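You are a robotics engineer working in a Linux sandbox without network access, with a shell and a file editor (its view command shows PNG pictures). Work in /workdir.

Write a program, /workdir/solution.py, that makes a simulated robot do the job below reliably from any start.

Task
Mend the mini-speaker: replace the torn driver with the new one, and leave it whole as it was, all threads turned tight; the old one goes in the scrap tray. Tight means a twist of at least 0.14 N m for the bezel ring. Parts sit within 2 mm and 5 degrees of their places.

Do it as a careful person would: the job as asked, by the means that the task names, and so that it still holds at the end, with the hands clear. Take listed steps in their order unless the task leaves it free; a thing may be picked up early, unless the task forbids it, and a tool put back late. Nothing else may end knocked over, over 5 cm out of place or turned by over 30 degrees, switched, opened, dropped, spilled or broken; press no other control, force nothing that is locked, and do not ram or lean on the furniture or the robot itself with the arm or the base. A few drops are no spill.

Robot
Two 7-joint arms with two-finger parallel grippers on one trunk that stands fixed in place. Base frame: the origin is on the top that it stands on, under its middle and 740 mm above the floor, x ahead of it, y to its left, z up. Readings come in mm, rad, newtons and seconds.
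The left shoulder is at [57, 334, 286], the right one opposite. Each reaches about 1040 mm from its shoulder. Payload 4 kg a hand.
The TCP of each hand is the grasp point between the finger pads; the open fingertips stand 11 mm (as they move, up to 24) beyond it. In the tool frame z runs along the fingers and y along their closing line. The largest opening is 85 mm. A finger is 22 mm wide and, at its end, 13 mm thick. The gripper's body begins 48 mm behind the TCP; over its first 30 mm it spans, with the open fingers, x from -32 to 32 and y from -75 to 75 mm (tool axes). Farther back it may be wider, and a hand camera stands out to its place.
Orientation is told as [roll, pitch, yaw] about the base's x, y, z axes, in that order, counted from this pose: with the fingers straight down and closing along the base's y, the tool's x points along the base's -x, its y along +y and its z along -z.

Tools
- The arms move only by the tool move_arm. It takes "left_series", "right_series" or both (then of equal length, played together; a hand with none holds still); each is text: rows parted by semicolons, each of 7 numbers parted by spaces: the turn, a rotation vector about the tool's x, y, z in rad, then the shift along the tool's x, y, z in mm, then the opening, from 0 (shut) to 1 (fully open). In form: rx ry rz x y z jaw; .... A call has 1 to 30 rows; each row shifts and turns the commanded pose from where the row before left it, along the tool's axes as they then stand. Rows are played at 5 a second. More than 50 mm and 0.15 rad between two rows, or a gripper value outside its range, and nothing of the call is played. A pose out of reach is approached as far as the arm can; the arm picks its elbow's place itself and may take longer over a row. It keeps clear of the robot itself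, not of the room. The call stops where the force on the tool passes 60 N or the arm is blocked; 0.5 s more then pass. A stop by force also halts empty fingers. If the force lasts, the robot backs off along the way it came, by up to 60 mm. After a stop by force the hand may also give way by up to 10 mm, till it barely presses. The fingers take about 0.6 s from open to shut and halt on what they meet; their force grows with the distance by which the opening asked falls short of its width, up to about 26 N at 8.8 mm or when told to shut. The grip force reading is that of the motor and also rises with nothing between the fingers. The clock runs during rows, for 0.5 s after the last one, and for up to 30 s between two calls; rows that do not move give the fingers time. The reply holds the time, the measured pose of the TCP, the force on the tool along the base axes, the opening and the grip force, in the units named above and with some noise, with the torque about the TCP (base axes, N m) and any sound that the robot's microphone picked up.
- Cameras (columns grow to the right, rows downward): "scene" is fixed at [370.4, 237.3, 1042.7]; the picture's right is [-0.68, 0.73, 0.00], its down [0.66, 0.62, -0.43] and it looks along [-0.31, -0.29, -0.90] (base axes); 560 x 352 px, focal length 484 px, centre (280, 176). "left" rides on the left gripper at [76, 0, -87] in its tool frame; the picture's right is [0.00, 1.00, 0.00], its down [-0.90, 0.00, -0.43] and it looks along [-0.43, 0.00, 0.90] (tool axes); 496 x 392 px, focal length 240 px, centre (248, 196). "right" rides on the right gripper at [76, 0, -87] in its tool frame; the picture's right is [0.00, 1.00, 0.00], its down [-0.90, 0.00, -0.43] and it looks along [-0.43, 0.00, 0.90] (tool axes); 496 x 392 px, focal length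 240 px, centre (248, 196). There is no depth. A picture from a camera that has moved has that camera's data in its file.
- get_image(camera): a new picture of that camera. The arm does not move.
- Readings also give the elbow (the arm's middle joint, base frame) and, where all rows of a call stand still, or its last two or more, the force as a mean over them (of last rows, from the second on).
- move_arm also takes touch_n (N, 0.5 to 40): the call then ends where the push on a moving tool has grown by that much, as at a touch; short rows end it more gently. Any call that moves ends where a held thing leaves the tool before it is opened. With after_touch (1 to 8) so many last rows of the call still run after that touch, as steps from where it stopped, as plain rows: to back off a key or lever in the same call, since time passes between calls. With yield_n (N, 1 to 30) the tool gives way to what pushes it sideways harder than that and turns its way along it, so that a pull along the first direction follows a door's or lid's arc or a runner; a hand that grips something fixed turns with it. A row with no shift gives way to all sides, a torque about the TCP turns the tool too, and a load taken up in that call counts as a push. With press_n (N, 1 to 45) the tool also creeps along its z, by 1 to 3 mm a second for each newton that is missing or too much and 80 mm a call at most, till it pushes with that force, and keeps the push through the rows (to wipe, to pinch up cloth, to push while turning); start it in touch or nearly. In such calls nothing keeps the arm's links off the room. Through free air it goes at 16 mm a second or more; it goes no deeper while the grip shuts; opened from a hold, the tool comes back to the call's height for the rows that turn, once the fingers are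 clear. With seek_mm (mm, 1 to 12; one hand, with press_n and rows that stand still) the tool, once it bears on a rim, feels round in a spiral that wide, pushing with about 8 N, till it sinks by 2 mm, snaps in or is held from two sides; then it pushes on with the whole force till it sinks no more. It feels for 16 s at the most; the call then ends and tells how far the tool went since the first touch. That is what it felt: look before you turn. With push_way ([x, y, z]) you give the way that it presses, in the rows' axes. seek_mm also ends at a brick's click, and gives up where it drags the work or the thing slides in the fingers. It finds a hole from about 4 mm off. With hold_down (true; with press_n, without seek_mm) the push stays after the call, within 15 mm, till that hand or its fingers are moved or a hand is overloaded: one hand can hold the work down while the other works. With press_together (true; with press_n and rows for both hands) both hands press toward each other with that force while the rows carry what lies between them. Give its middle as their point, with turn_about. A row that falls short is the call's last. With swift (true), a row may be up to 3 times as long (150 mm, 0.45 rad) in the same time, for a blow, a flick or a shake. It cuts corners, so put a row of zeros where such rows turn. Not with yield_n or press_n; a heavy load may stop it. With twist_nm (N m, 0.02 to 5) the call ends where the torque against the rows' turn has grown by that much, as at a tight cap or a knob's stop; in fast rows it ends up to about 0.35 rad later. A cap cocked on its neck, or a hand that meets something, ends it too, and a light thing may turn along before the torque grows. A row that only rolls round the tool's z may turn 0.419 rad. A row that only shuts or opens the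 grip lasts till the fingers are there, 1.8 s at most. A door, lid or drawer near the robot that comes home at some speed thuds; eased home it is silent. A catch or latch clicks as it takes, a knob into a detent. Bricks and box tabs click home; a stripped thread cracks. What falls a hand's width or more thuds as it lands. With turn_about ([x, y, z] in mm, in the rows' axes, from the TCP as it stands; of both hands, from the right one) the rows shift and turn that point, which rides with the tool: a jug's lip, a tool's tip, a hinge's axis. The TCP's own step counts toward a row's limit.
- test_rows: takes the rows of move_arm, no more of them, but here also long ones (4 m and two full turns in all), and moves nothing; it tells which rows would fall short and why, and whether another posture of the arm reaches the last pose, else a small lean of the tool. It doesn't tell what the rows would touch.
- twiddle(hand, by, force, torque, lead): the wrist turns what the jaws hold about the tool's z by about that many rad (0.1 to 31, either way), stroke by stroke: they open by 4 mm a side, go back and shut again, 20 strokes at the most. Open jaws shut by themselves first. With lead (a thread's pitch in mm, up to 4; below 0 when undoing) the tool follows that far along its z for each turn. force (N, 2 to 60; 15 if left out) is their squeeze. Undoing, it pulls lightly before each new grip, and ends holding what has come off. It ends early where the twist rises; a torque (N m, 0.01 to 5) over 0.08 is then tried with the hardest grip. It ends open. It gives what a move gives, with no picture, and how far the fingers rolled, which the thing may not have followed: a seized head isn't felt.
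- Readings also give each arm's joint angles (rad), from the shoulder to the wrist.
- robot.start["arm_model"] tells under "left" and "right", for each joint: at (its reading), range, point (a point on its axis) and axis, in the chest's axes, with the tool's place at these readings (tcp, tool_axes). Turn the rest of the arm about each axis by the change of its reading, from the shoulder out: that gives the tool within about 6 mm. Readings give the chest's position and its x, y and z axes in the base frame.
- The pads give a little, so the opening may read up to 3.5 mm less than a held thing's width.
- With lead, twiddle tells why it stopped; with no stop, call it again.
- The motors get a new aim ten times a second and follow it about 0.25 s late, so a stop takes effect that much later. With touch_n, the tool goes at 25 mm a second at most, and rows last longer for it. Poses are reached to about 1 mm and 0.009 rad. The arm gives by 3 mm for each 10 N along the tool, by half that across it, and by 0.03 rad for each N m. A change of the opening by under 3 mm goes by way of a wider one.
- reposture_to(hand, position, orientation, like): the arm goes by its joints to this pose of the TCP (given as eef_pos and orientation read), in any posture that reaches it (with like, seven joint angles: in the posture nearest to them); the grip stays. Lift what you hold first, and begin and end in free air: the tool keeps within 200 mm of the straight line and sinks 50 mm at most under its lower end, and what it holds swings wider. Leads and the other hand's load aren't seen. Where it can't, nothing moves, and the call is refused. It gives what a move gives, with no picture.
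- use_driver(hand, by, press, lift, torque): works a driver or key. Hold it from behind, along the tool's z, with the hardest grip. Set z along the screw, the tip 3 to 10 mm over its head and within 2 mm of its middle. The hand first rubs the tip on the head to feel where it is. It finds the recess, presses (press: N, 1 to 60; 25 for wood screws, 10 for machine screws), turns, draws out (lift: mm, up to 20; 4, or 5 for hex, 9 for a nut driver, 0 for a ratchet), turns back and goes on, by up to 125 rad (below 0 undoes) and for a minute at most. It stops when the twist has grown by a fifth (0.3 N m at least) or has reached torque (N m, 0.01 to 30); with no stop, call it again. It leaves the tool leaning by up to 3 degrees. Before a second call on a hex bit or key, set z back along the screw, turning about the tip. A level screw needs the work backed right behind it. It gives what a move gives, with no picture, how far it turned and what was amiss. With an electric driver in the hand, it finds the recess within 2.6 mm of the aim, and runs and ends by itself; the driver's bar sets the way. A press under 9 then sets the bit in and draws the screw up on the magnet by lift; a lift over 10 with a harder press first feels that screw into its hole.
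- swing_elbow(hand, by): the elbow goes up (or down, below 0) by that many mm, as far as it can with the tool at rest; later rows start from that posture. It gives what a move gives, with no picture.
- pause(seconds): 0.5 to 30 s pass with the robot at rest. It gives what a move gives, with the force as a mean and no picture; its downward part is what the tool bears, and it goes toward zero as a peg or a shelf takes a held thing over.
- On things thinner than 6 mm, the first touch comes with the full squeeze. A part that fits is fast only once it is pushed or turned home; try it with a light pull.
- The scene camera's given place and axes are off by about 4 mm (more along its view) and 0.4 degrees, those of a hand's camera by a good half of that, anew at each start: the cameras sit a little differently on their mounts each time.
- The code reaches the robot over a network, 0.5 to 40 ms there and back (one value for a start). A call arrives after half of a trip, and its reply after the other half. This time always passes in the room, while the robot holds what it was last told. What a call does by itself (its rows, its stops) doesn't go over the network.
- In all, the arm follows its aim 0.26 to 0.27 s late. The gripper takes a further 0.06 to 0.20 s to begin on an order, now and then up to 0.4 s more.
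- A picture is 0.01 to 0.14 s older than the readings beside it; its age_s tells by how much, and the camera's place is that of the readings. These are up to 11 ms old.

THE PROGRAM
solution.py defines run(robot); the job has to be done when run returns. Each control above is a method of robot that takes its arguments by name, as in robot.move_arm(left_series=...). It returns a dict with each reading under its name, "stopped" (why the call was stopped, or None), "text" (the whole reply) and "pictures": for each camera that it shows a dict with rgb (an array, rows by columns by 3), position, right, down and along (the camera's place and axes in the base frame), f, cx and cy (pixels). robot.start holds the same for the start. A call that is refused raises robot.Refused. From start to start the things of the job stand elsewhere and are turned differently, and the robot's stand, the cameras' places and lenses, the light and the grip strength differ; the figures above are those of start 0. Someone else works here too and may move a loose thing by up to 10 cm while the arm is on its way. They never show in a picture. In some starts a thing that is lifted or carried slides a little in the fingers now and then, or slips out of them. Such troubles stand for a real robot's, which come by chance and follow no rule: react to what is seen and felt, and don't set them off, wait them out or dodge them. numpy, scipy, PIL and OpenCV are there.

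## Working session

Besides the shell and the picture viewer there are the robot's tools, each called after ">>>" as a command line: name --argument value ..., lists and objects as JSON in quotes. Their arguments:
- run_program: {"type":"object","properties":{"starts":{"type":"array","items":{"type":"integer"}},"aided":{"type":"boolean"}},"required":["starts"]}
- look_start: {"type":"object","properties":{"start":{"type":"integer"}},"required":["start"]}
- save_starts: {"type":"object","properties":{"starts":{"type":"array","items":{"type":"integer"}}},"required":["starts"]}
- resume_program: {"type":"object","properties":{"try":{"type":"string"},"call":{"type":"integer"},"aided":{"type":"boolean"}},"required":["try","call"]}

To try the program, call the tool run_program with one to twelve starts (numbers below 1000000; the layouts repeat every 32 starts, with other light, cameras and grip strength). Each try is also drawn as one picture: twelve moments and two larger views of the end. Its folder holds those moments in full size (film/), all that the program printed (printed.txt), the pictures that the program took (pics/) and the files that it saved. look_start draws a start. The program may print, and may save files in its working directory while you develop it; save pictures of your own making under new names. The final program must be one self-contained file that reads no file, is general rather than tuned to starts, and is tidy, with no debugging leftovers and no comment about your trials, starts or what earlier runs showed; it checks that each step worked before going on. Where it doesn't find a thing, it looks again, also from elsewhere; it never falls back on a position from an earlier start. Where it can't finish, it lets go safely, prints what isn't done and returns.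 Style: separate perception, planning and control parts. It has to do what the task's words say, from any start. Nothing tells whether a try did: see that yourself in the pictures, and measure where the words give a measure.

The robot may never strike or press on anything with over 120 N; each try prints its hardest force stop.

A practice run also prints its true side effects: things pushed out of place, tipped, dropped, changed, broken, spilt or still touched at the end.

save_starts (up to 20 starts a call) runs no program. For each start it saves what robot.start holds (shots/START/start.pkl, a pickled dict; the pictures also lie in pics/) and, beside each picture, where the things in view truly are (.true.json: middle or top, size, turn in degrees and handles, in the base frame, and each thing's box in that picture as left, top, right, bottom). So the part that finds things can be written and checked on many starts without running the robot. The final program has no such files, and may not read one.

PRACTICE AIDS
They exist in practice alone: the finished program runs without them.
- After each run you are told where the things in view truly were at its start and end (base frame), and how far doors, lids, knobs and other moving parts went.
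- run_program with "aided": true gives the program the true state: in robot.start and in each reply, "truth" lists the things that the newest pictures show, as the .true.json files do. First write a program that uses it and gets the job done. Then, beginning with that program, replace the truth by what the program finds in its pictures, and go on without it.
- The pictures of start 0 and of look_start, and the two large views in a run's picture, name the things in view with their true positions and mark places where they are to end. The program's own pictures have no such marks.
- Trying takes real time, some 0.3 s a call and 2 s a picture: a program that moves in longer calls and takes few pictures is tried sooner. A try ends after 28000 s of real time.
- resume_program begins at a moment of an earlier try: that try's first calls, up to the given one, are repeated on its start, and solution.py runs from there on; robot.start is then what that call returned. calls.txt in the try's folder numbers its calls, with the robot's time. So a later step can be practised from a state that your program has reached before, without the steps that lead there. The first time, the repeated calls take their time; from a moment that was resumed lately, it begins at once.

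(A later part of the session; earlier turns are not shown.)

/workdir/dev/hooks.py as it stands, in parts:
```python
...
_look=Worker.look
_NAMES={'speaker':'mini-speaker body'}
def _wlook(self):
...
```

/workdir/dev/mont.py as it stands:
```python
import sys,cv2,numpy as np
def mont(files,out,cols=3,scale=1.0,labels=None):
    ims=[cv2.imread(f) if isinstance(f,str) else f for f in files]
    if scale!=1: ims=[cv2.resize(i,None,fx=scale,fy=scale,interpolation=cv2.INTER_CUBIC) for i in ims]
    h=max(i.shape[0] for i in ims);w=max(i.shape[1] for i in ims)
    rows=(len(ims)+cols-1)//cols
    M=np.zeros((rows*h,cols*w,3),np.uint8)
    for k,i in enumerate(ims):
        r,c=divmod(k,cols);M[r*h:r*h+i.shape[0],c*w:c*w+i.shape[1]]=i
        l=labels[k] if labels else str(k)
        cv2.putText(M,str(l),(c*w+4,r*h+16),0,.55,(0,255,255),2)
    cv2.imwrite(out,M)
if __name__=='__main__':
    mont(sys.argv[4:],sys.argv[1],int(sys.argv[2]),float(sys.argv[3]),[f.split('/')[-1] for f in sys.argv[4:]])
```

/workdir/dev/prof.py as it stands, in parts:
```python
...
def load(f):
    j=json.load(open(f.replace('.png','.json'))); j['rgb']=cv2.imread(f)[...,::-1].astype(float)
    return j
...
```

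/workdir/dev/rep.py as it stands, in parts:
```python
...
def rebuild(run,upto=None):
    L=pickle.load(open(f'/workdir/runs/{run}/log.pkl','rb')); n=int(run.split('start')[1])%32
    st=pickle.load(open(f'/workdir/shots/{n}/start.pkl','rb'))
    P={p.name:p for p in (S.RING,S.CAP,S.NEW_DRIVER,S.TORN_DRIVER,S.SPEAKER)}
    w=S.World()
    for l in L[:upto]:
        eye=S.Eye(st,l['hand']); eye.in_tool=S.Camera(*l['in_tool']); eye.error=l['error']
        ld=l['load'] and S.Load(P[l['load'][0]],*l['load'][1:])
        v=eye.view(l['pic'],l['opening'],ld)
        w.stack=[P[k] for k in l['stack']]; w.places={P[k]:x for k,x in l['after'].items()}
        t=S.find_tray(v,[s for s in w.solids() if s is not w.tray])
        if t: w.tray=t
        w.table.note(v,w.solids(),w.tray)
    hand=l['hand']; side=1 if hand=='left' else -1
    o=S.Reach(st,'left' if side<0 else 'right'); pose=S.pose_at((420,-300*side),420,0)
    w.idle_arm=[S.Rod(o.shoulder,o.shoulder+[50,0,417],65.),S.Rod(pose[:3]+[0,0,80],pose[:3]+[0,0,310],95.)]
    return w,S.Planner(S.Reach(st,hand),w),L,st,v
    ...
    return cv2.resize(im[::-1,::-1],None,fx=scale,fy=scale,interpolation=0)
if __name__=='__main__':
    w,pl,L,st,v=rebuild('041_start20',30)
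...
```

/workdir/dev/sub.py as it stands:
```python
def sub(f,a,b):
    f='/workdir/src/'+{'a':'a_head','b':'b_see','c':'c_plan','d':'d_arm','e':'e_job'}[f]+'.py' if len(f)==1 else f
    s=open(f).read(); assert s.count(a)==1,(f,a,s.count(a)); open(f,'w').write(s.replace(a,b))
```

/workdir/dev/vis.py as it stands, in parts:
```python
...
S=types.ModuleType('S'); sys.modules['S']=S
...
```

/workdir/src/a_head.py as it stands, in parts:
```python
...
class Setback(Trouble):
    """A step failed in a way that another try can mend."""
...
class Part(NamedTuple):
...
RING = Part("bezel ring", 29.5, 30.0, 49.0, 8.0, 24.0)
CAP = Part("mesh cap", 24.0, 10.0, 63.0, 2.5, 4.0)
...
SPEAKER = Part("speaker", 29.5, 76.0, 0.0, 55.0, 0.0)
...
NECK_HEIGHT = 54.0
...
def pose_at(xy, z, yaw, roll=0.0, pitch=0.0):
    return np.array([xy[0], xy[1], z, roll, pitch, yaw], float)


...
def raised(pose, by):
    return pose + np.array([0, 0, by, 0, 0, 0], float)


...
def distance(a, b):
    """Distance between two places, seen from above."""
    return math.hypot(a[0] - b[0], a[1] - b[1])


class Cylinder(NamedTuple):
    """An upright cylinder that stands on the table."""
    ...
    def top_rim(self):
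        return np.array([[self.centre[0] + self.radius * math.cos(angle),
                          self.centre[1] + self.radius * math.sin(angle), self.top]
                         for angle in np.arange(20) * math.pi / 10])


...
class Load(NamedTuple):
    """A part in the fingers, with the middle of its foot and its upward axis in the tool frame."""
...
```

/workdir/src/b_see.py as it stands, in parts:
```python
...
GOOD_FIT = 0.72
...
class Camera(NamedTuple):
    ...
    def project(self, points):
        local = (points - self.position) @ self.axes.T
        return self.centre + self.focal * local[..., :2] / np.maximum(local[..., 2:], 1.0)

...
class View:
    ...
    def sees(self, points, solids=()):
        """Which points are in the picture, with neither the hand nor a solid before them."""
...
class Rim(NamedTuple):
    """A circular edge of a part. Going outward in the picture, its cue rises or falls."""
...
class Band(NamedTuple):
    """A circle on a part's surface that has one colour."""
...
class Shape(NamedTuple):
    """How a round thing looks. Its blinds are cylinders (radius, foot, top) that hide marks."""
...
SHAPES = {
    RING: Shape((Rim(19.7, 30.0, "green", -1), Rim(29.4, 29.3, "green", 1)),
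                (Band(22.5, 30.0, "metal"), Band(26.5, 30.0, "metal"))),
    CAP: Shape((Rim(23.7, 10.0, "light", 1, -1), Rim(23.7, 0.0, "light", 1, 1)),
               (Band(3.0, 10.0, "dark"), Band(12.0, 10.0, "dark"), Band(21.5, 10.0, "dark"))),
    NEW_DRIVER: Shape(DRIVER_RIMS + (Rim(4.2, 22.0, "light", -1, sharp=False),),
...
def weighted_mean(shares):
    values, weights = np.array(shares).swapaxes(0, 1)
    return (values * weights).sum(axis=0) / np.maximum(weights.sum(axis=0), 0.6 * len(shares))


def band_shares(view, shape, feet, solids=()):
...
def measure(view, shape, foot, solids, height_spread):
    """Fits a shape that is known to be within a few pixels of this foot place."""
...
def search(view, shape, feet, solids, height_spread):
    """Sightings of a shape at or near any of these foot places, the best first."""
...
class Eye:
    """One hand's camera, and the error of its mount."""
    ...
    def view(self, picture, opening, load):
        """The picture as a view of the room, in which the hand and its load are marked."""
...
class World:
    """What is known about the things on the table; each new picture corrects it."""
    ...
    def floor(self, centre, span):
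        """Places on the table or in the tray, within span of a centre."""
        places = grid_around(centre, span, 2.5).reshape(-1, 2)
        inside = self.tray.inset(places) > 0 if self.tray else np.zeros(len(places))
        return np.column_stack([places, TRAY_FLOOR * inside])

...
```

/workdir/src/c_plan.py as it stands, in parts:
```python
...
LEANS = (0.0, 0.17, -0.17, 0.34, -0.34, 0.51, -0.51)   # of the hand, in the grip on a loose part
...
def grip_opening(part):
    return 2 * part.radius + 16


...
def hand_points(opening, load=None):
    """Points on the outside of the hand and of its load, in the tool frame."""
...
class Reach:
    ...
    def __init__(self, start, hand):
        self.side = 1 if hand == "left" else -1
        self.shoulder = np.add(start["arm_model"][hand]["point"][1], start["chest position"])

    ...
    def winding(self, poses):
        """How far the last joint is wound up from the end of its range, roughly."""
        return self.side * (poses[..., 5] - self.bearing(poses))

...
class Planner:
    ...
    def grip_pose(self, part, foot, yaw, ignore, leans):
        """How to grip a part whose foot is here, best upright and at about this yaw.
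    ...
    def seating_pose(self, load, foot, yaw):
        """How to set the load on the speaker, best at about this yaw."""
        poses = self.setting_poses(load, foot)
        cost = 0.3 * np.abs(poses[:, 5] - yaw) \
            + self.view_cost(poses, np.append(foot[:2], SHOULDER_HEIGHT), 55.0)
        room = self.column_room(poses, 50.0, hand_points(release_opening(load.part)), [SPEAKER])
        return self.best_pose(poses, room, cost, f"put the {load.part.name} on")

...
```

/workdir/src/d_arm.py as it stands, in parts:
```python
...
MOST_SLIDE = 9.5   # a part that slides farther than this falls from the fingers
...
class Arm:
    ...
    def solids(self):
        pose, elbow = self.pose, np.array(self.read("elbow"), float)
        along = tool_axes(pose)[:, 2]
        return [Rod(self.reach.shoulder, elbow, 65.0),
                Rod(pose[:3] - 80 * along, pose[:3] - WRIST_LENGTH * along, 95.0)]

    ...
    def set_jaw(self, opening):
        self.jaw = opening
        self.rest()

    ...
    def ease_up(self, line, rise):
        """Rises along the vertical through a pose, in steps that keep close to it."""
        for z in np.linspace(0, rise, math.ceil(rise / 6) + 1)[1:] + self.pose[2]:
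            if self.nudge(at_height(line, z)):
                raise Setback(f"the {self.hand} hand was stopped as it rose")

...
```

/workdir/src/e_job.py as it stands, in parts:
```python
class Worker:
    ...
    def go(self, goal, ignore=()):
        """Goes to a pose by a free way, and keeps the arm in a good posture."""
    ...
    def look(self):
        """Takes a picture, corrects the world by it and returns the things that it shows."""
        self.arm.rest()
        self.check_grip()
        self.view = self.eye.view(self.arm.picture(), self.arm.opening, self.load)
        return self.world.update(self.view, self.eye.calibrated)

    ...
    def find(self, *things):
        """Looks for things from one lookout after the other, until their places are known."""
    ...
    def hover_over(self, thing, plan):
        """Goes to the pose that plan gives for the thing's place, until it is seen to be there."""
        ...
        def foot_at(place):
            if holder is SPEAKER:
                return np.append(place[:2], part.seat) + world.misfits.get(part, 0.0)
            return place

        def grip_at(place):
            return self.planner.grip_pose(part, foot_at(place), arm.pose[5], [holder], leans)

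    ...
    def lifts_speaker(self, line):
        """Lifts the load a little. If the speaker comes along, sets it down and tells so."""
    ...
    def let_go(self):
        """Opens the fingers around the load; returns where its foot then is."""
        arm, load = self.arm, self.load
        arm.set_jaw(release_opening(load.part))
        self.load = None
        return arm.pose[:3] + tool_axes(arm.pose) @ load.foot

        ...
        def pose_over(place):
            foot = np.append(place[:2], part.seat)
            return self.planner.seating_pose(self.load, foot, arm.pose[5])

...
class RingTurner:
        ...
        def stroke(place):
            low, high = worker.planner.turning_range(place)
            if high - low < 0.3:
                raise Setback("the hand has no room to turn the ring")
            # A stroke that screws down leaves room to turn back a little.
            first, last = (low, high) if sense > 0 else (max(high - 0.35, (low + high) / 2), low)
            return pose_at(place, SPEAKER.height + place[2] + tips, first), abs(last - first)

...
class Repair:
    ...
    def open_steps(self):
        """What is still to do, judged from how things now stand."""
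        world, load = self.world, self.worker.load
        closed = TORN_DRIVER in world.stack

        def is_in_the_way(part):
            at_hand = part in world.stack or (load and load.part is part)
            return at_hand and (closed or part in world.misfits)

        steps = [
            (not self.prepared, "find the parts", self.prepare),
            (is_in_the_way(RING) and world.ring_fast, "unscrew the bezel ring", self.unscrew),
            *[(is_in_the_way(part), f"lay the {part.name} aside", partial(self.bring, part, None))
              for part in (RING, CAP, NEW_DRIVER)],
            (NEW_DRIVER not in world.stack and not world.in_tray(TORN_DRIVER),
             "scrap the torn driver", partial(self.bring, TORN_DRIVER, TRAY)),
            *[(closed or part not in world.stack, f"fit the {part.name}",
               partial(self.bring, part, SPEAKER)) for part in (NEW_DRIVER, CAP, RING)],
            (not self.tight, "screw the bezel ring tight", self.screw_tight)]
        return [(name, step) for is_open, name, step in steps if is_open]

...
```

View /workdir/dev/m1.png

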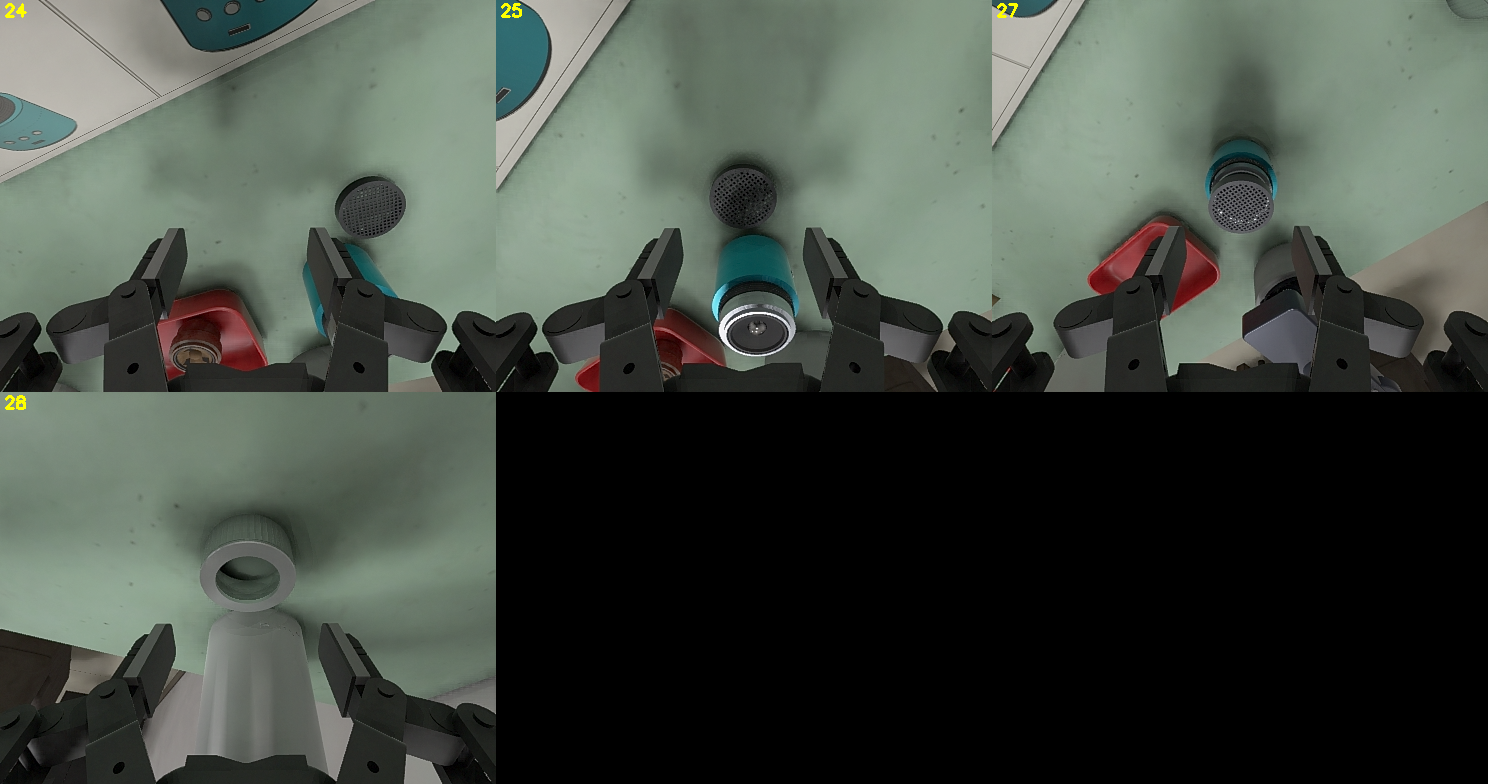

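```bash
cd /workdir/dev; cat > e16.py <<'EOF'
# collect close looks at loose parts -> cases.pkl ; evaluate
from vis import *
import os
P={p.name:p for p in (S.RING,S.CAP,S.NEW_DRIVER,S.TORN_DRIVER,S.SPEAKER)}
NM={'speaker':'mini-speaker body'}
ST={}
def view_of(run,l):
    n=int(run.split('start')[1])%32
    if n not in ST: ST[n]=pickle.load(open(f'/workdir/shots/{n}/start.pkl','rb'))
    eye=S.Eye(ST[n],l['hand']); eye.in_tool=S.Camera(*l['in_tool']); eye.error=l['error']
    return eye.view(l['pic'],l['opening'],l['load'] and S.Load(P[l['load'][0]],*l['load'][1:]))
def looks(pats):
    for f in sorted(f for a in pats for f in glob.glob(f'/workdir/runs/{a}*/log.pkl')):
        try: L=pickle.load(open(f,'rb'))
        except Exception: continue
        for i,l in enumerate(L):
            if l['calibrated'] and 'in_tool' in l: yield f.split('/')[-2],i,l
def world_of(l):
    w=S.World(); w.stack=[P[k] for k in l['stack']]; w.places={P[k]:x for k,x in l['after'].items()}; return w
def truth(l,name):
    for t in l['truth']:
        if t['name']==NM.get(name,name): return t
if __name__=='__main__':
    import collections
    E=collections.defaultdict(list)
    for run,i,l in looks(['03','04']):
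        cam=np.array(l['pic']['position'])
        for k,x in l['after'].items():
            t=truth(l,k); b=l['before'].get(k)
            if x is None or t is None or t.get('tilt',0)>3 or (b is not None and np.array_equal(b,x)): continue
            d=np.linalg.norm(cam-x); off=np.hypot(*(l['pose'][:2]-x[:2]))
            if d<260 and off<40: E[k+('/open' if k=='speaker' and 'bezel ring' not in l['stack'] else '')].append((np.hypot(*(x[:2]-t['centre'][:2])),run.replace('_start','/'),i))
    for k,v in E.items():
        e=np.array([a[0] for a in v]); print(k,len(v),np.percentile(e,[50,90,99]),[(round(a,1),b,c) for a,b,c in sorted(v)[::-1][:7]])
EOF
time python3 e16.py | sed 's/np.float64//g'
```

```text
speaker 940 [0.6  1.03 1.4 ] [((1.9), '030/10', 11), ((1.7), '035/10', 11), ((1.6), '042/2', 13), ((1.5), '035/13', 11), ((1.5), '042/10', 12), ((1.5), '041/29', 11), ((1.4), '039/14', 9)]
bezel ring 142 [0.58 1.13 1.33] [((1.4), '042/3', 28), ((1.4), '041/20', 16), ((1.3), '042/10', 13), ((1.3), '035/7', 15), ((1.3), '042/8', 28), ((1.3), '042/8', 55), ((1.2), '035/7', 14)]
speaker/open 373 [0.65 1.17 1.54] [((1.7), '037/14', 26), ((1.7), '037/14', 42), ((1.6), '037/14', 50), ((1.5), '037/14', 44), ((1.5), '037/14', 45), ((1.5), '037/14', 36), ((1.5), '041/26', 14)]
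mesh cap 119 [0.77 1.16 1.69] [((4.7), '042/8', 25), ((1.8), '042/6', 22), ((1.4), '042/20', 29), ((1.3), '042/7', 43), ((1.3), '042/7', 29), ((1.3), '042/7', 25), ((1.2), '042/6', 21)]
torn driver 41 [0.72 1.13 1.24] [((1.3), '042/5', 24), ((1.2), '038/3', 19), ((1.2), '032/7', 18), ((1.2), '032/10', 18), ((1.1), '038/18', 20), ((1.1), '042/1', 20), ((1.1), '041/28', 21)]
new driver 43 [0.58 0.97 1.05] [((1.1), '030/10', 19), ((1.0), '041/26', 19), ((1.0), '042/10', 21), ((1.0), '042/0', 22), ((1.0), '037/14', 24), ((0.9), '032/10', 19), ((0.9), '041/21', 20)]
real	0m3.676s
user	0m1.532s
sys	0m1.473s
```

```bash
cd /workdir/dev; cat > e17.py <<'EOF'
from e16 import *
R,B=S.Rim,S.Band
base=S.SHAPES[S.CAP]
V={'old':base,
 'green':S.Shape((R(23.7,10.,'green',1,-1),R(23.7,0.,'green',1,1)),base.bands),
 'both':S.Shape(base.rims+(R(23.7,10.,'green',1,-1,False),R(23.7,0.,'green',1,1,False)),base.bands),
 'both+':S.Shape(base.rims+(R(23.7,10.,'green',1,-1,False),R(23.7,0.,'green',1,1,False)),base.bands+(B(23.7,2.,'dark',1),)),
 'far':S.Shape(base.rims+(R(23.7,10.,'green',1,-1,False),),base.bands+(B(23.7,2.,'dark',1),)),
 'all':S.Shape(base.rims+(R(23.7,10.,'green',1,-1),R(23.7,0.,'green',1,1)),base.bands),
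}
res={k:[] for k in V}; ids=[]
for run,i,l in looks(['03','04']):
    t=truth(l,'mesh cap')
    if not t or t['centre'][2]>6 or t.get('tilt',0)>3 or 'mesh cap' not in l['after']: continue
    x=np.array([*t['centre'][:2],0.])
    if np.hypot(*(l['pose'][:2]-x[:2]))>40 or l['pose'][2]>130: continue
    v=view_of(run,l); w=world_of(l); so=w.solids([S.CAP]); ids.append((run,i))
    for k,sh in V.items():
        best=S.search(v,sh,w.floor(x,10.),so,0.05)
        d=v.camera.position[:2]-x[:2]; d/=np.linalg.norm(d)
        alt=[S.measure(v,sh,x+np.append(s*d,0),so,0.05) for s in (-5,-3,3,5)]
        wrong=[a.quality for a in alt if S.distance(a.foot,x)>2.5]
        res[k].append((S.distance(best[0].foot,x) if best else 99,best[0].quality if best else 0,max(wrong+[0])))
for k,r in res.items():
    r=np.array(r); print(k,len(r),'err',np.percentile(r[:,0],[50,90,99,100]),'q',np.percentile(r[:,1],[0,5,50]),'wrong q',np.percentile(r[:,2],[50,95,100]),'margin',np.sort(r[:,1]-r[:,2])[:4],ids[r[:,1].argmin()])
EOF
time python3 e17.py
```

```text
old 110 err [0.71 1.12 1.72 4.65] q [0.74 0.9  0.97] wrong q [0.45 0.73 0.82] margin [0.01 0.1  0.17 0.19] ('042_start8', 25)
green 110 err [0.88 1.34 2.   3.39] q [0.56 0.61 0.77] wrong q [0.26 0.63 0.66] margin [-0.05 -0.03  0.    0.  ] ('037_start4', 15)
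both 110 err [0.71 1.12 1.37 1.76] q [0.75 0.83 0.94] wrong q [0.32 0.66 0.7 ] margin [0.14 0.17 0.19 0.19] ('042_start20', 29)
both+ 110 err [0.71 1.12 1.37 1.76] q [0.65 0.83 0.93] wrong q [0.32 0.66 0.7 ] margin [0.14 0.17 0.19 0.19] ('042_start20', 29)
far 110 err [0.71 1.12 1.37 1.76] q [0.65 0.93 0.95] wrong q [0.42 0.63 0.68] margin [0.16 0.24 0.26 0.27] ('042_start20', 29)
all 110 err [0.81 1.16 1.37 1.81] q [0.75 0.77 0.88] wrong q [0.26 0.54 0.66] margin [0.18 0.22 0.26 0.27] ('041_start30', 15)
real	3m58.415s
user	3m55.894s
sys	0m1.143s
```

```bash
cd /workdir/dev; cat > e18.py <<'EOF'
from e16 import *
cases=[]
for run,i,l in looks(['035','036','037','038','039','04']):
    t=truth(l,'mesh cap'); b=truth(l,'mini-speaker body'); x=l['after'].get('speaker')
    if not t or not b or x is None or t['centre'][2]<60 or l['load'] or 'bezel ring' in l['stack'] or 'new driver' not in l['stack']: continue
    if np.hypot(*(l['pose'][:2]-x[:2]))>40: continue
    cases.append((run,i,l,np.subtract(t['centre'],b['centre'])[:2],t.get('tilt',0)))
pickle.dump(cases,open('capcases.pkl','wb'))
print(len(cases),[(c[0],c[1],c[3],c[4]) for c in cases if np.hypot(*c[3])>1.5 or c[4]>2])
ims=[]
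sel=[c for c in cases if np.hypot(*c[3])>1.5][:2]+cases[::4][:10]
for run,i,l,off,tilt in sel:
    v=view_of(run,l); c=v.camera.project(np.append(l['after']['speaker'][:2],68)).astype(int)
    im=(255*(l['pic']['rgb'][...,::-1]/255.)**.7).astype('uint8')[c[1]-55:c[1]+50,c[0]-52:c[0]+53]
    ims.append(cv2.resize(im,None,fx=3,fy=3,interpolation=cv2.INTER_CUBIC))
mont(ims,'/workdir/dev/m1.png',4,1.0,[c[0][4:] for c in sel])
EOF
python3 e18.py
```

```text
40 [('042_start8', 27, array([-4.,  3.]), 8)]
```

View /workdir/dev/m1.png

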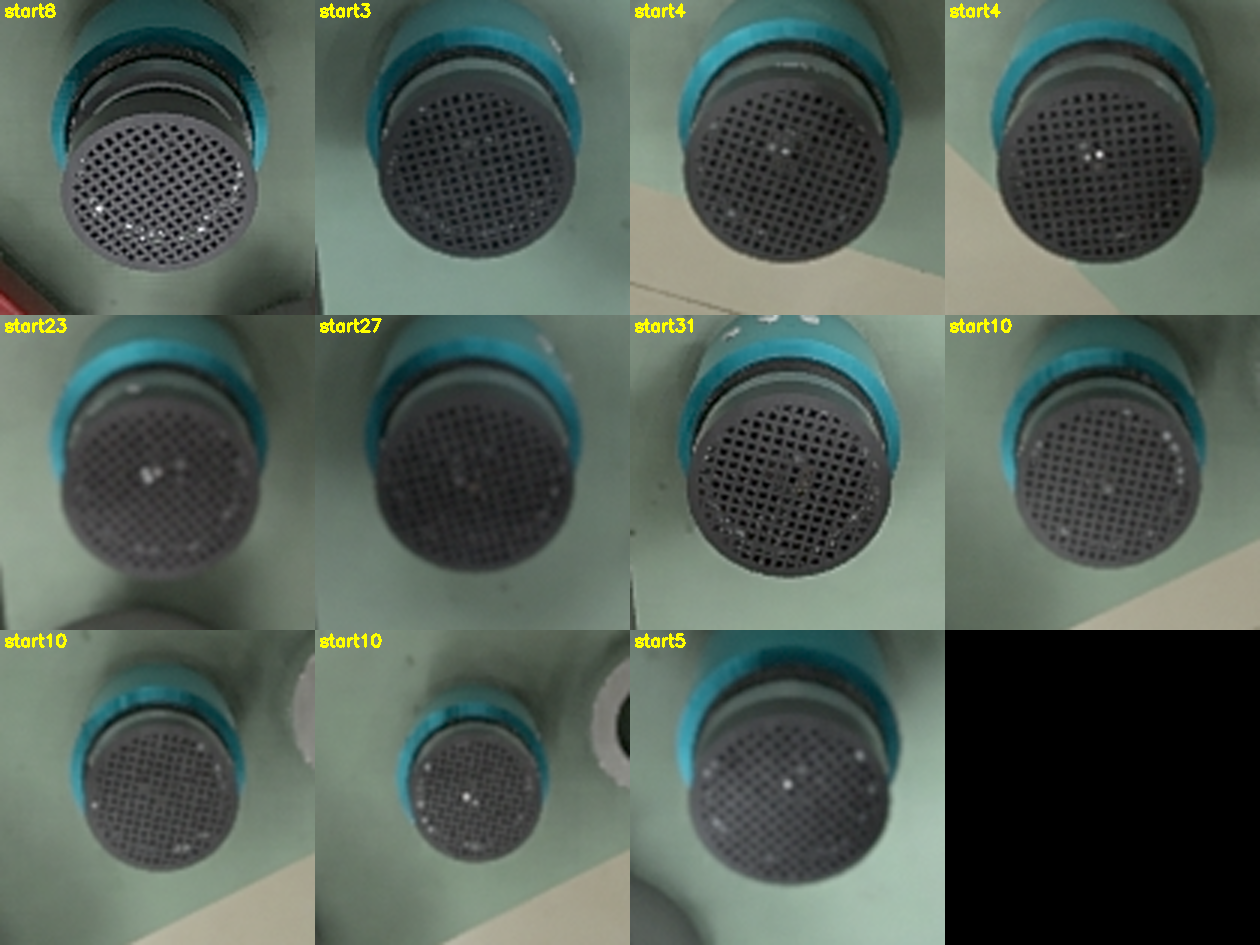

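```bash
cd /workdir/dev; cat > e19.py <<'EOF'
from e16 import *
R,B=S.Rim,S.Band
base=S.SHAPES[S.CAP]
V={'old':base,'far0':S.Shape(base.rims+(R(23.7,10.,'green',1,-1,False),),base.bands)}
res={k:[] for k in V}; ids=[]
for run,i,l in looks(sys.argv[1:]):
    t=truth(l,'mesh cap')
    if not t or t['centre'][2]>6 or t.get('tilt',0)>3 or 'mesh cap' not in l['after']: continue
    x=np.array([*t['centre'][:2],0.])
    v=view_of(run,l); w=world_of(l); so=w.solids([S.CAP])
    sight=v.sees(S.Cylinder(x,24,10).top_rim(),so).mean()
    if sight<0.6: continue
    ids.append((run,i))
    for k,sh in V.items():
        best=S.search(v,sh,w.floor(x,10.),so,0.05)
        res[k].append((S.distance(best[0].foot,x) if best else 99,best[0].quality if best else 0,np.linalg.norm(v.camera.position-x),sight))
for k,r in res.items():
    r=np.array(r)
    for lo,hi in ((0,230),(230,350),(350,900)):
        m=(r[:,2]>lo)&(r[:,2]<=hi); ok=m&(r[:,1]>.72)
        print(k,lo,m.sum(),'found',ok.sum(),'err',np.percentile(r[ok,0],[50,90,100]),'q',np.percentile(r[m,1],[0,5,50]),'missed in full sight',[ids[j] for j in np.flatnonzero(m&~ok&(r[:,3]>.9))][:5])
EOF
(python3 e19.py 03 > /tmp/a.txt & python3 e19.py 04 > /tmp/b.txt; wait); cat /tmp/a.txt /tmp/b.txt
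```

```text
old 0 71 found 68 err [0.6  1.   1.33] q [0.62 0.74 0.97] missed in full sight [('038_start3', 20)]
old 230 42 found 42 err [0.74 1.24 2.03] q [0.73 0.78 1.  ] missed in full sight []
old 350 6 found 5 err [1.01 1.45 1.57] q [0.51 0.63 1.  ] missed in full sight [('034_start9', 21)]
far0 0 71 found 71 err [0.64 1.   1.33] q [0.91 0.94 0.98] missed in full sight []
far0 230 42 found 42 err [0.74 1.24 2.03] q [0.73 0.94 1.  ] missed in full sight []
far0 350 6 found 5 err [1.01 1.45 1.57] q [0.51 0.63 1.  ] missed in full sight [('034_start9', 21)]
old 0 110 found 101 err [0.88 1.3  4.65] q [0.45 0.63 0.98] missed in full sight [('041_start21', 16), ('041_start25', 20), ('041_start27', 22), ('041_start27', 27), ('041_start27', 28)]
old 230 56 found 56 err [0.89 1.67 2.1 ] q [0.84 0.98 1.  ] missed in full sight []
old 350 84 found 74 err [1.27 1.7  2.74] q [0.22 0.38 1.  ] missed in full sight [('042_start2', 23), ('042_start2', 28), ('042_start2', 34), ('042_start2', 40), ('042_start2', 46)]
far0 0 110 found 107 err [0.88 1.26 1.76] q [0.47 0.81 0.99] missed in full sight [('041_start21', 16), ('042_start1', 23)]
far0 230 56 found 56 err [0.89 1.67 2.1 ] q [0.89 0.99 1.  ] missed in full sight []
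far0 350 84 found 74 err [1.27 1.7  2.69] q [0.22 0.38 1.  ] missed in full sight [('042_start2', 23), ('042_start2', 28), ('042_start2', 34), ('042_start2', 40), ('042_start2', 46)]
```

```bash
cd /workdir/dev; python3 - <<'EOF'
from e16 import *
ims=[]
for run,i in (('041_start21',16),('042_start1',23),('042_start2',23),('042_start2',22),('042_start2',21),('042_start4',26)):
    l=pickle.load(open(f'/workdir/runs/{run}/log.pkl','rb'))[i]
    ims.append((255*(l['pic']['rgb'][...,::-1]/255.)**.75).astype('uint8')); print(run,i,l['pose'],truth(l,'mesh cap') and truth(l,'mesh cap')['centre'])
mont(ims,'/workdir/dev/m1.png',3,1.0,list(range(6)))
EOF
```

```text
041_start21 16 [ 206.4  -163.9   127.1     0.     -0.      0.18] [111.0, -150.0, 5.0]
042_start1 23 [  6.   210.9   89.8   -0.    -0.     0.17] [-70.0, 161.0, 5.0]
042_start2 23 [ 249.2 -108.4  311.8   -0.     0.5    0.3] [230.0, -84.0, 5.0]
042_start2 22 [249.4 109.1 316.7  -0.    0.5   0.3] [230.0, -84.0, 5.0]
042_start2 21 [120.3   89.2  149.6    0.06   0.06  -0.53] [230.0, -84.0, 5.0]
042_start4 26 [ 247.   -110.7   314.8     0.01    0.5     0.3 ] [25.0, -270.0, 5.0]
```

View /workdir/dev/m1.png

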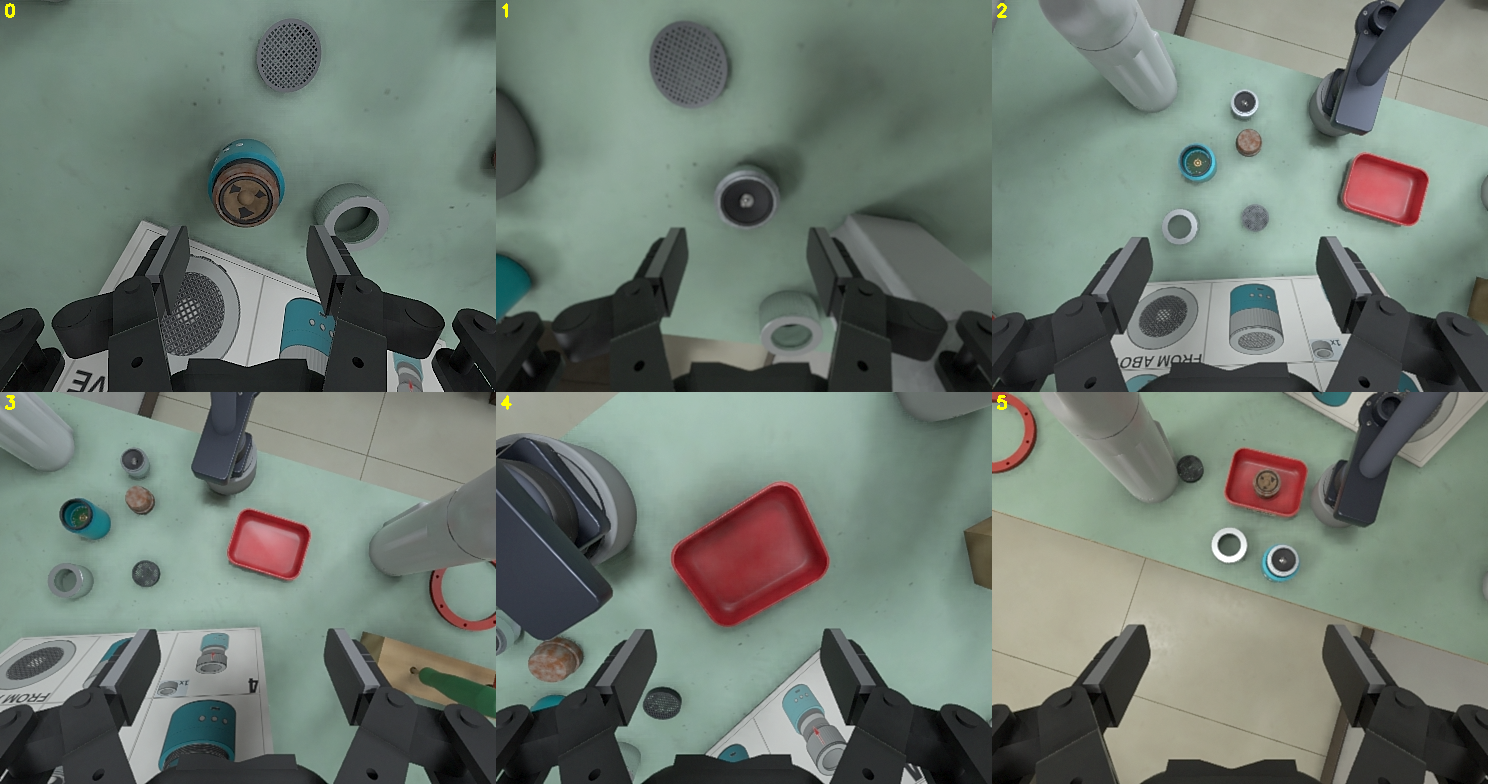

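```bash
cd /workdir/dev; cat > p4.py <<'EOF'
from sub import sub
sub('a','''NEW_DRIVER = Part("new driver", 23.5, 27.0, 39.0, 17.2, 15.0)
TORN_DRIVER = Part("torn driver", 23.5, 27.0, 39.0, 17.2, 15.0)''','''NEW_DRIVER = Part("new driver", 23.5, 27.0, 39.0, 12.5, 15.0)
TORN_DRIVER = Part("torn driver", 23.5, 27.0, 39.0, 4.0, 15.0)''')
sub('b','''            "metal": (light''','''            "grey": (light < 0.85) & (green < 0.09) & (np.abs(teal) < 0.2),
            "metal": (light''')
sub('b','''SHAPES = {
''','''CAP_RIMS = (Rim(23.7, 10.0, "light", 1, -1), Rim(23.7, 0.0, "light", 1, 1))
CAP_BANDS = (Band(3.0, 10.0, "grey"), Band(12.0, 10.0, "grey"), Band(21.5, 10.0, "grey"))
SHAPES = {
''')
sub('b','''    CAP: Shape((Rim(23.7, 10.0, "light", 1, -1), Rim(23.7, 0.0, "light", 1, 1)),
               (Band(3.0, 10.0, "dark"), Band(12.0, 10.0, "dark"), Band(21.5, 10.0, "dark"))),
''','''    CAP: Shape(CAP_RIMS + (Rim(23.7, 10.0, "green", 1, -1, sharp=False),), CAP_BANDS),
''')
sub('b','''# The ring with the dark cap showing through it.
RING_ON_CAP = Shape((Rim(19.7, 30.0, "light", 1), Rim(29.4, 29.3, "green", 1)),
                    (Band(8.0, 25.0, "dark"), Band(24.5, 30.0, "metal")))
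''','''# On the speaker, the cap may have no table behind it, and it shows through the ring.
SEATED_SHAPES = {
    **SHAPES,
    CAP: Shape(CAP_RIMS, tuple(band._replace(colour="dark") for band in CAP_BANDS)),
    RING: Shape((Rim(19.7, 30.0, "light", 1), Rim(29.4, 29.3, "green", 1)),
                (Band(8.0, 25.0, "dark"), Band(24.5, 30.0, "metal"))),
}
''')
sub('b','''        shape, solids = RING_ON_CAP if part is RING else SHAPES[part], self.solids([SPEAKER])
''','''        shape, solids = SEATED_SHAPES[part], self.solids([SPEAKER])
''')
sub('b','''def find_tray(view, solids):''','''def find_rust(view, feet):
    """Which of these places has the rusty torn driver, however it lies; None if none has."""
    inside, around = (weighted_mean(band_shares(
        view, Shape((), tuple(Band(radius, 18.0, "brown") for radius in radii)), feet))
        for radii in ((4.0, 11.0, 18.0), (40.0,)))
    score = inside - 2 * around
    if score.max() < 0.6:
        return None
    near = np.linalg.norm(feet - feet[score.argmax()], axis=1) < 20
    return feet[near & (score > score.max() - 0.1)].mean(axis=0)


def find_tray(view, solids):''')
sub('b','''            if quality > GOOD_FIT and free:
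                return foot
        return None
''','''            if quality > GOOD_FIT and free:
                return foot
        return find_rust(view, feet) if part is TORN_DRIVER else None
''')
sub('c','''    def grip_pose(self, part, foot, yaw, ignore, leans):
        """How to grip a part whose foot is here, best upright and at about this yaw.

        Fingers that lean take the part nearer to their lower corners."""
        reach = self.reach
        poses = np.array([pose_at(foot, foot[2] + part.tips, y, pitch=lean)
''','''    def grip_pose(self, part, holder, foot, yaw):
        """How to grip a part whose foot is here, best upright and at about this yaw.

        Its holder is the speaker, or the part itself if it stands loose.
        Fingers that lean take the part nearer to their lower corners."""
        reach, tips, leans = self.reach, foot[2] + part.tips, LEANS
        if holder is SPEAKER:
            tips, leans = max(tips, NECK_HEIGHT + 0.8), (0.0,)
        poses = np.array([pose_at(foot, tips, y, pitch=lean)
''')
sub('c','''hand_points(grip_opening(part)), ignore)
        cost = 0.3''','''hand_points(grip_opening(part)), [holder])
        cost = 0.3''')
sub('e','''        """Goes to the pose that plan gives for the thing's place, until it is seen to be there."""
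        for _ in range(4):
            self.find(thing)
            place = self.world.places[thing]
            self.go(plan(place))
            if thing not in self.look():
                self.world.places[thing] = None
''','''        """Goes to the pose that plan gives for the thing's place and a wished yaw, until the thing
        is seen to be there. Where it is not seen, the next look is from another side."""
        arm, yaw = self.arm, self.arm.pose[5]
        for _ in range(4):
            self.find(thing)
            place = self.world.places[thing]
            self.go(plan(place, yaw))
            yaw = arm.pose[5]
            if thing not in self.look():
                self.world.places[thing] = None
                yaw += arm.reach.side * (1.5 if arm.reach.winding(arm.pose) < 3.5 else -3.0)
''')
sub('e','''        leans = (0.0,) if holder is SPEAKER else LEANS
''','')
sub('e','''        def grip_at(place):
            return self.planner.grip_pose(part, foot_at(place), arm.pose[5], [holder], leans)

        arm.set_jaw(grip_opening(part))
        place = self.hover_over(holder, lambda place: raised(grip_at(place), self.HOVER))
        grip = grip_at(place)
''','''        def grip_at(place, yaw):
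            return self.planner.grip_pose(part, holder, foot_at(place), yaw)

        arm.set_jaw(grip_opening(part))
        place = self.hover_over(holder, lambda *plan: raised(grip_at(*plan), self.HOVER))
        grip = grip_at(place, arm.pose[5])
''')
sub('e','''        if abs(arm.opening - 2 * part.radius) > 3.5:
''','''        # The torn driver may be taken however it lies.
        if abs(arm.opening - 2 * part.radius) > (25.0 if holder is TORN_DRIVER else 1.9):
''')
sub('e','''        def pose_over(place):
            foot = np.append(place[:2], part.seat)
            return self.planner.seating_pose(self.load, foot, arm.pose[5])

        rise = 75.0 if part is RING else 55.0
        place = self.hover_over(SPEAKER, lambda place: raised(pose_over(place), rise))
        pose = pose_over(place)
''','''        def pose_over(place, yaw):
            return self.planner.seating_pose(self.load, np.append(place[:2], part.seat), yaw)

        rise = 75.0 if part is RING else 55.0
        place = self.hover_over(SPEAKER, lambda *plan: raised(pose_over(*plan), rise))
        pose = pose_over(place, arm.pose[5])
''')
sub('e','''        # A part that touches early may just have slid down in the fingers.
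        early = arm.pose[2] - pose[2]
        is_in = early < 2.0 or (self.lifts_speaker(pose) if part is RING else early < MOST_SLIDE)
        if not (touched and is_in):
            arm.ease_up(pose, max(pose[2] + part.lead_in + MOST_SLIDE - arm.pose[2], 6.0))
            raise Setback(f"the {part.name} does not go into its seat")
        self.let_go()
''','''        if not (touched and self.is_in(pose)):
            world.note_refusal(part)
            arm.ease_up(pose, max(pose[2] + part.lead_in + MOST_SLIDE - arm.pose[2], 6.0))
            raise Setback(f"the {part.name} does not go into its seat")
        self.let_go()
''')
sub('e','''    def make_room(self, turn):''','''    def is_in(self, pose):
        """Whether the load, which touches something, is in the seat that it has at this pose.

        It touches early if it is on a rim, but also if it has slid down in the fingers."""
        part, early = self.load.part, self.arm.pose[2] - pose[2]
        if early < 1.7:
            return True
        if part is RING:
            return self.lifts_speaker(pose)
        return early < min(MOST_SLIDE + 2.0, part.lead_in - 3.0)

    def make_room(self, turn):''')
sub('b','''        self.ring_fast = True      #''','''        self.refused = None        # the part that has last failed to go into its seat
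        self.ring_fast = True      #''')
sub('b','''    def height_of(self, part):''','''    def note_refusal(self, part):
        """If a part twice fails to go into its seat, the one beneath counts as a misfit."""
        if part is self.refused and self.stack:
            self.misfits[self.stack[-1]] = np.zeros(3)
        self.refused = None if part is self.refused else part

    def height_of(self, part):''')
sub('e','''        place = worker.hover_over(SPEAKER, lambda place: raised(stroke(place)[0], 18.0 - place[2]))''',
'''        place = worker.hover_over(SPEAKER,
                                  lambda place, _: raised(stroke(place)[0], 18.0 - place[2]))''')
EOF
python3 p4.py; cat > e20.py <<'EOF'
from e16 import *
# cap with grey bands: detection and false positives;  rust finder
st=dict(n=0,found=0,miss=[],false=[],rust=[],rustfalse=[],rustmiss=0)
k=0
for run,i,l in looks(sys.argv[1:]):
    t=truth(l,'mesh cap'); k+=1
    loose=t and t['centre'][2]<6
    tt=truth(l,'torn driver'); tl=tt and tt['centre'][2]<25
    if k%3 and not (tl and tt.get('tilt',0)>5): continue
    v=view_of(run,l); w=world_of(l); w.places.pop(S.CAP,None); w.places.pop(S.TORN_DRIVER,None)
    w.tray=S.find_tray(v,w.solids()) 
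    fl=w.floor(*S.WORK_AREA)
    f=w.sight(v,S.CAP,fl,0.05)
    if f is not None and not(t and S.distance(f,t['centre'])<6): st['false'].append((run,i,f.round().tolist()))
    if loose and v.sees(S.Cylinder(np.array(t['centre']),24,10).top_rim(),w.solids()).mean()>.9:
        st['n']+=1
        if f is None: st['miss'].append((run,i))
    r=S.find_rust(v,fl)
    if r is not None:
        if tl and S.distance(r,tt['centre'])<20: st['rust'].append((round(S.distance(r,tt['centre']),1),tt.get('tilt',0)))
        elif 'torn driver' not in l['stack'] and not(l['load'] and l['load'][0]=='torn driver'): st['rustfalse'].append((run,i,r.round().tolist()))
    elif tl and tt.get('tilt',0)>5: st['rustmiss']+=1
print(st)
EOF
(timeout 550 python3 e20.py 042_start2 042_start1 042_start4 042_start0 041_start21 > /tmp/a.txt & timeout 550 python3 e20.py 041_start2[3-9] 039 > /tmp/b.txt; wait); cat /tmp/a.txt /tmp/b.txt
```

```text
{'n': 62, 'found': 0, 'miss': [], 'false': [], 'rust': [(11.7, 0), (11.2, 0), (1.8, 0), (2.4, 0), (2.8, 0), (6.7, 0), (7.2, 0), (9.0, 180), (3.8, 180), (1.6, 180), (3.5, 180), (2.4, 180), (1.6, 180), (1.5, 180), (2.7, 180), (3.8, 180), (3.1, 180), (3.1, 180), (1.8, 180), (1.4, 180), (2.5, 180), (4.0, 180), (3.7, 180), (3.0, 180), (1.9, 180), (1.0, 180), (1.3, 180), (3.9, 180), (3.8, 180), (3.1, 180), (1.4, 180), (1.9, 180), (1.7, 180), (3.6, 180), (3.5, 180), (2.9, 180), (1.2, 180), (1.1, 180), (2.0, 180), (4.5, 180), (3.6, 180), (3.3, 180), (1.3, 180), (1.1, 180), (2.1, 180), (3.5, 180), (3.2, 180), (3.3, 180), (2.0, 180), (1.8, 180), (1.8, 180), (4.4, 180), (3.1, 180), (3.3, 180), (1.2, 180), (1.1, 180), (1.9, 180), (4.2, 180), (3.5, 180), (2.8, 180), (1.7, 180), (2.9, 0), (3.4, 0), (3.5, 0), (4.0, 0), (2.2, 0), (2.8, 0), (3.0, 0), (2.9, 0), (3.5, 0), (3.2, 0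), (3.3, 0), (2.7, 0), (5.0, 0), (2.3, 0), (4.7, 0), (2.1, 0), (5.0, 0), (2.5, 0), (4.6, 0), (2.1, 0), (4.5, 0), (2.2, 0), (3.9, 0), (1.6, 0), (4.4, 0), (2.8, 0)], 'rustfalse': [('042_start0', 34, [202.0, 128.0, 0.0]), ('042_start10', 26, [80.0, 126.0, 0.0]), ('042_start20', 27, [-64.0, 57.0, 0.0]), ('042_start20', 33, [-70.0, 95.0, 0.0])], 'rustmiss': 0}
{'n': 9, 'found': 0, 'miss': [], 'false': [], 'rust': [(6.5, 0), (6.7, 0), (2.9, 0), (3.1, 0), (3.1, 0), (2.0, 0), (4.9, 0), (16.3, 0), (14.5, 0)], 'rustfalse': [('039_start14', 30, [-67.0, 75.0, 0.0]), ('041_start24', 19, [284.0, -41.0, 0.0]), ('041_start24', 25, [184.0, 199.0, 0.0]), ('041_start24', 28, [255.0, 34.0, 0.0]), ('041_start25', 21, [314.0, -108.0, 0.0]), ('041_start25', 24, [327.0, 31.0, 0.0]), ('041_start25', 27, [320.0, -117.0, 0.0]), ('041_start27', 37, [28.0, 135.0, 0.0]), ('041_start29', 18, [92.0, 162.0, 4.0])], 'rustmiss': 0}
```

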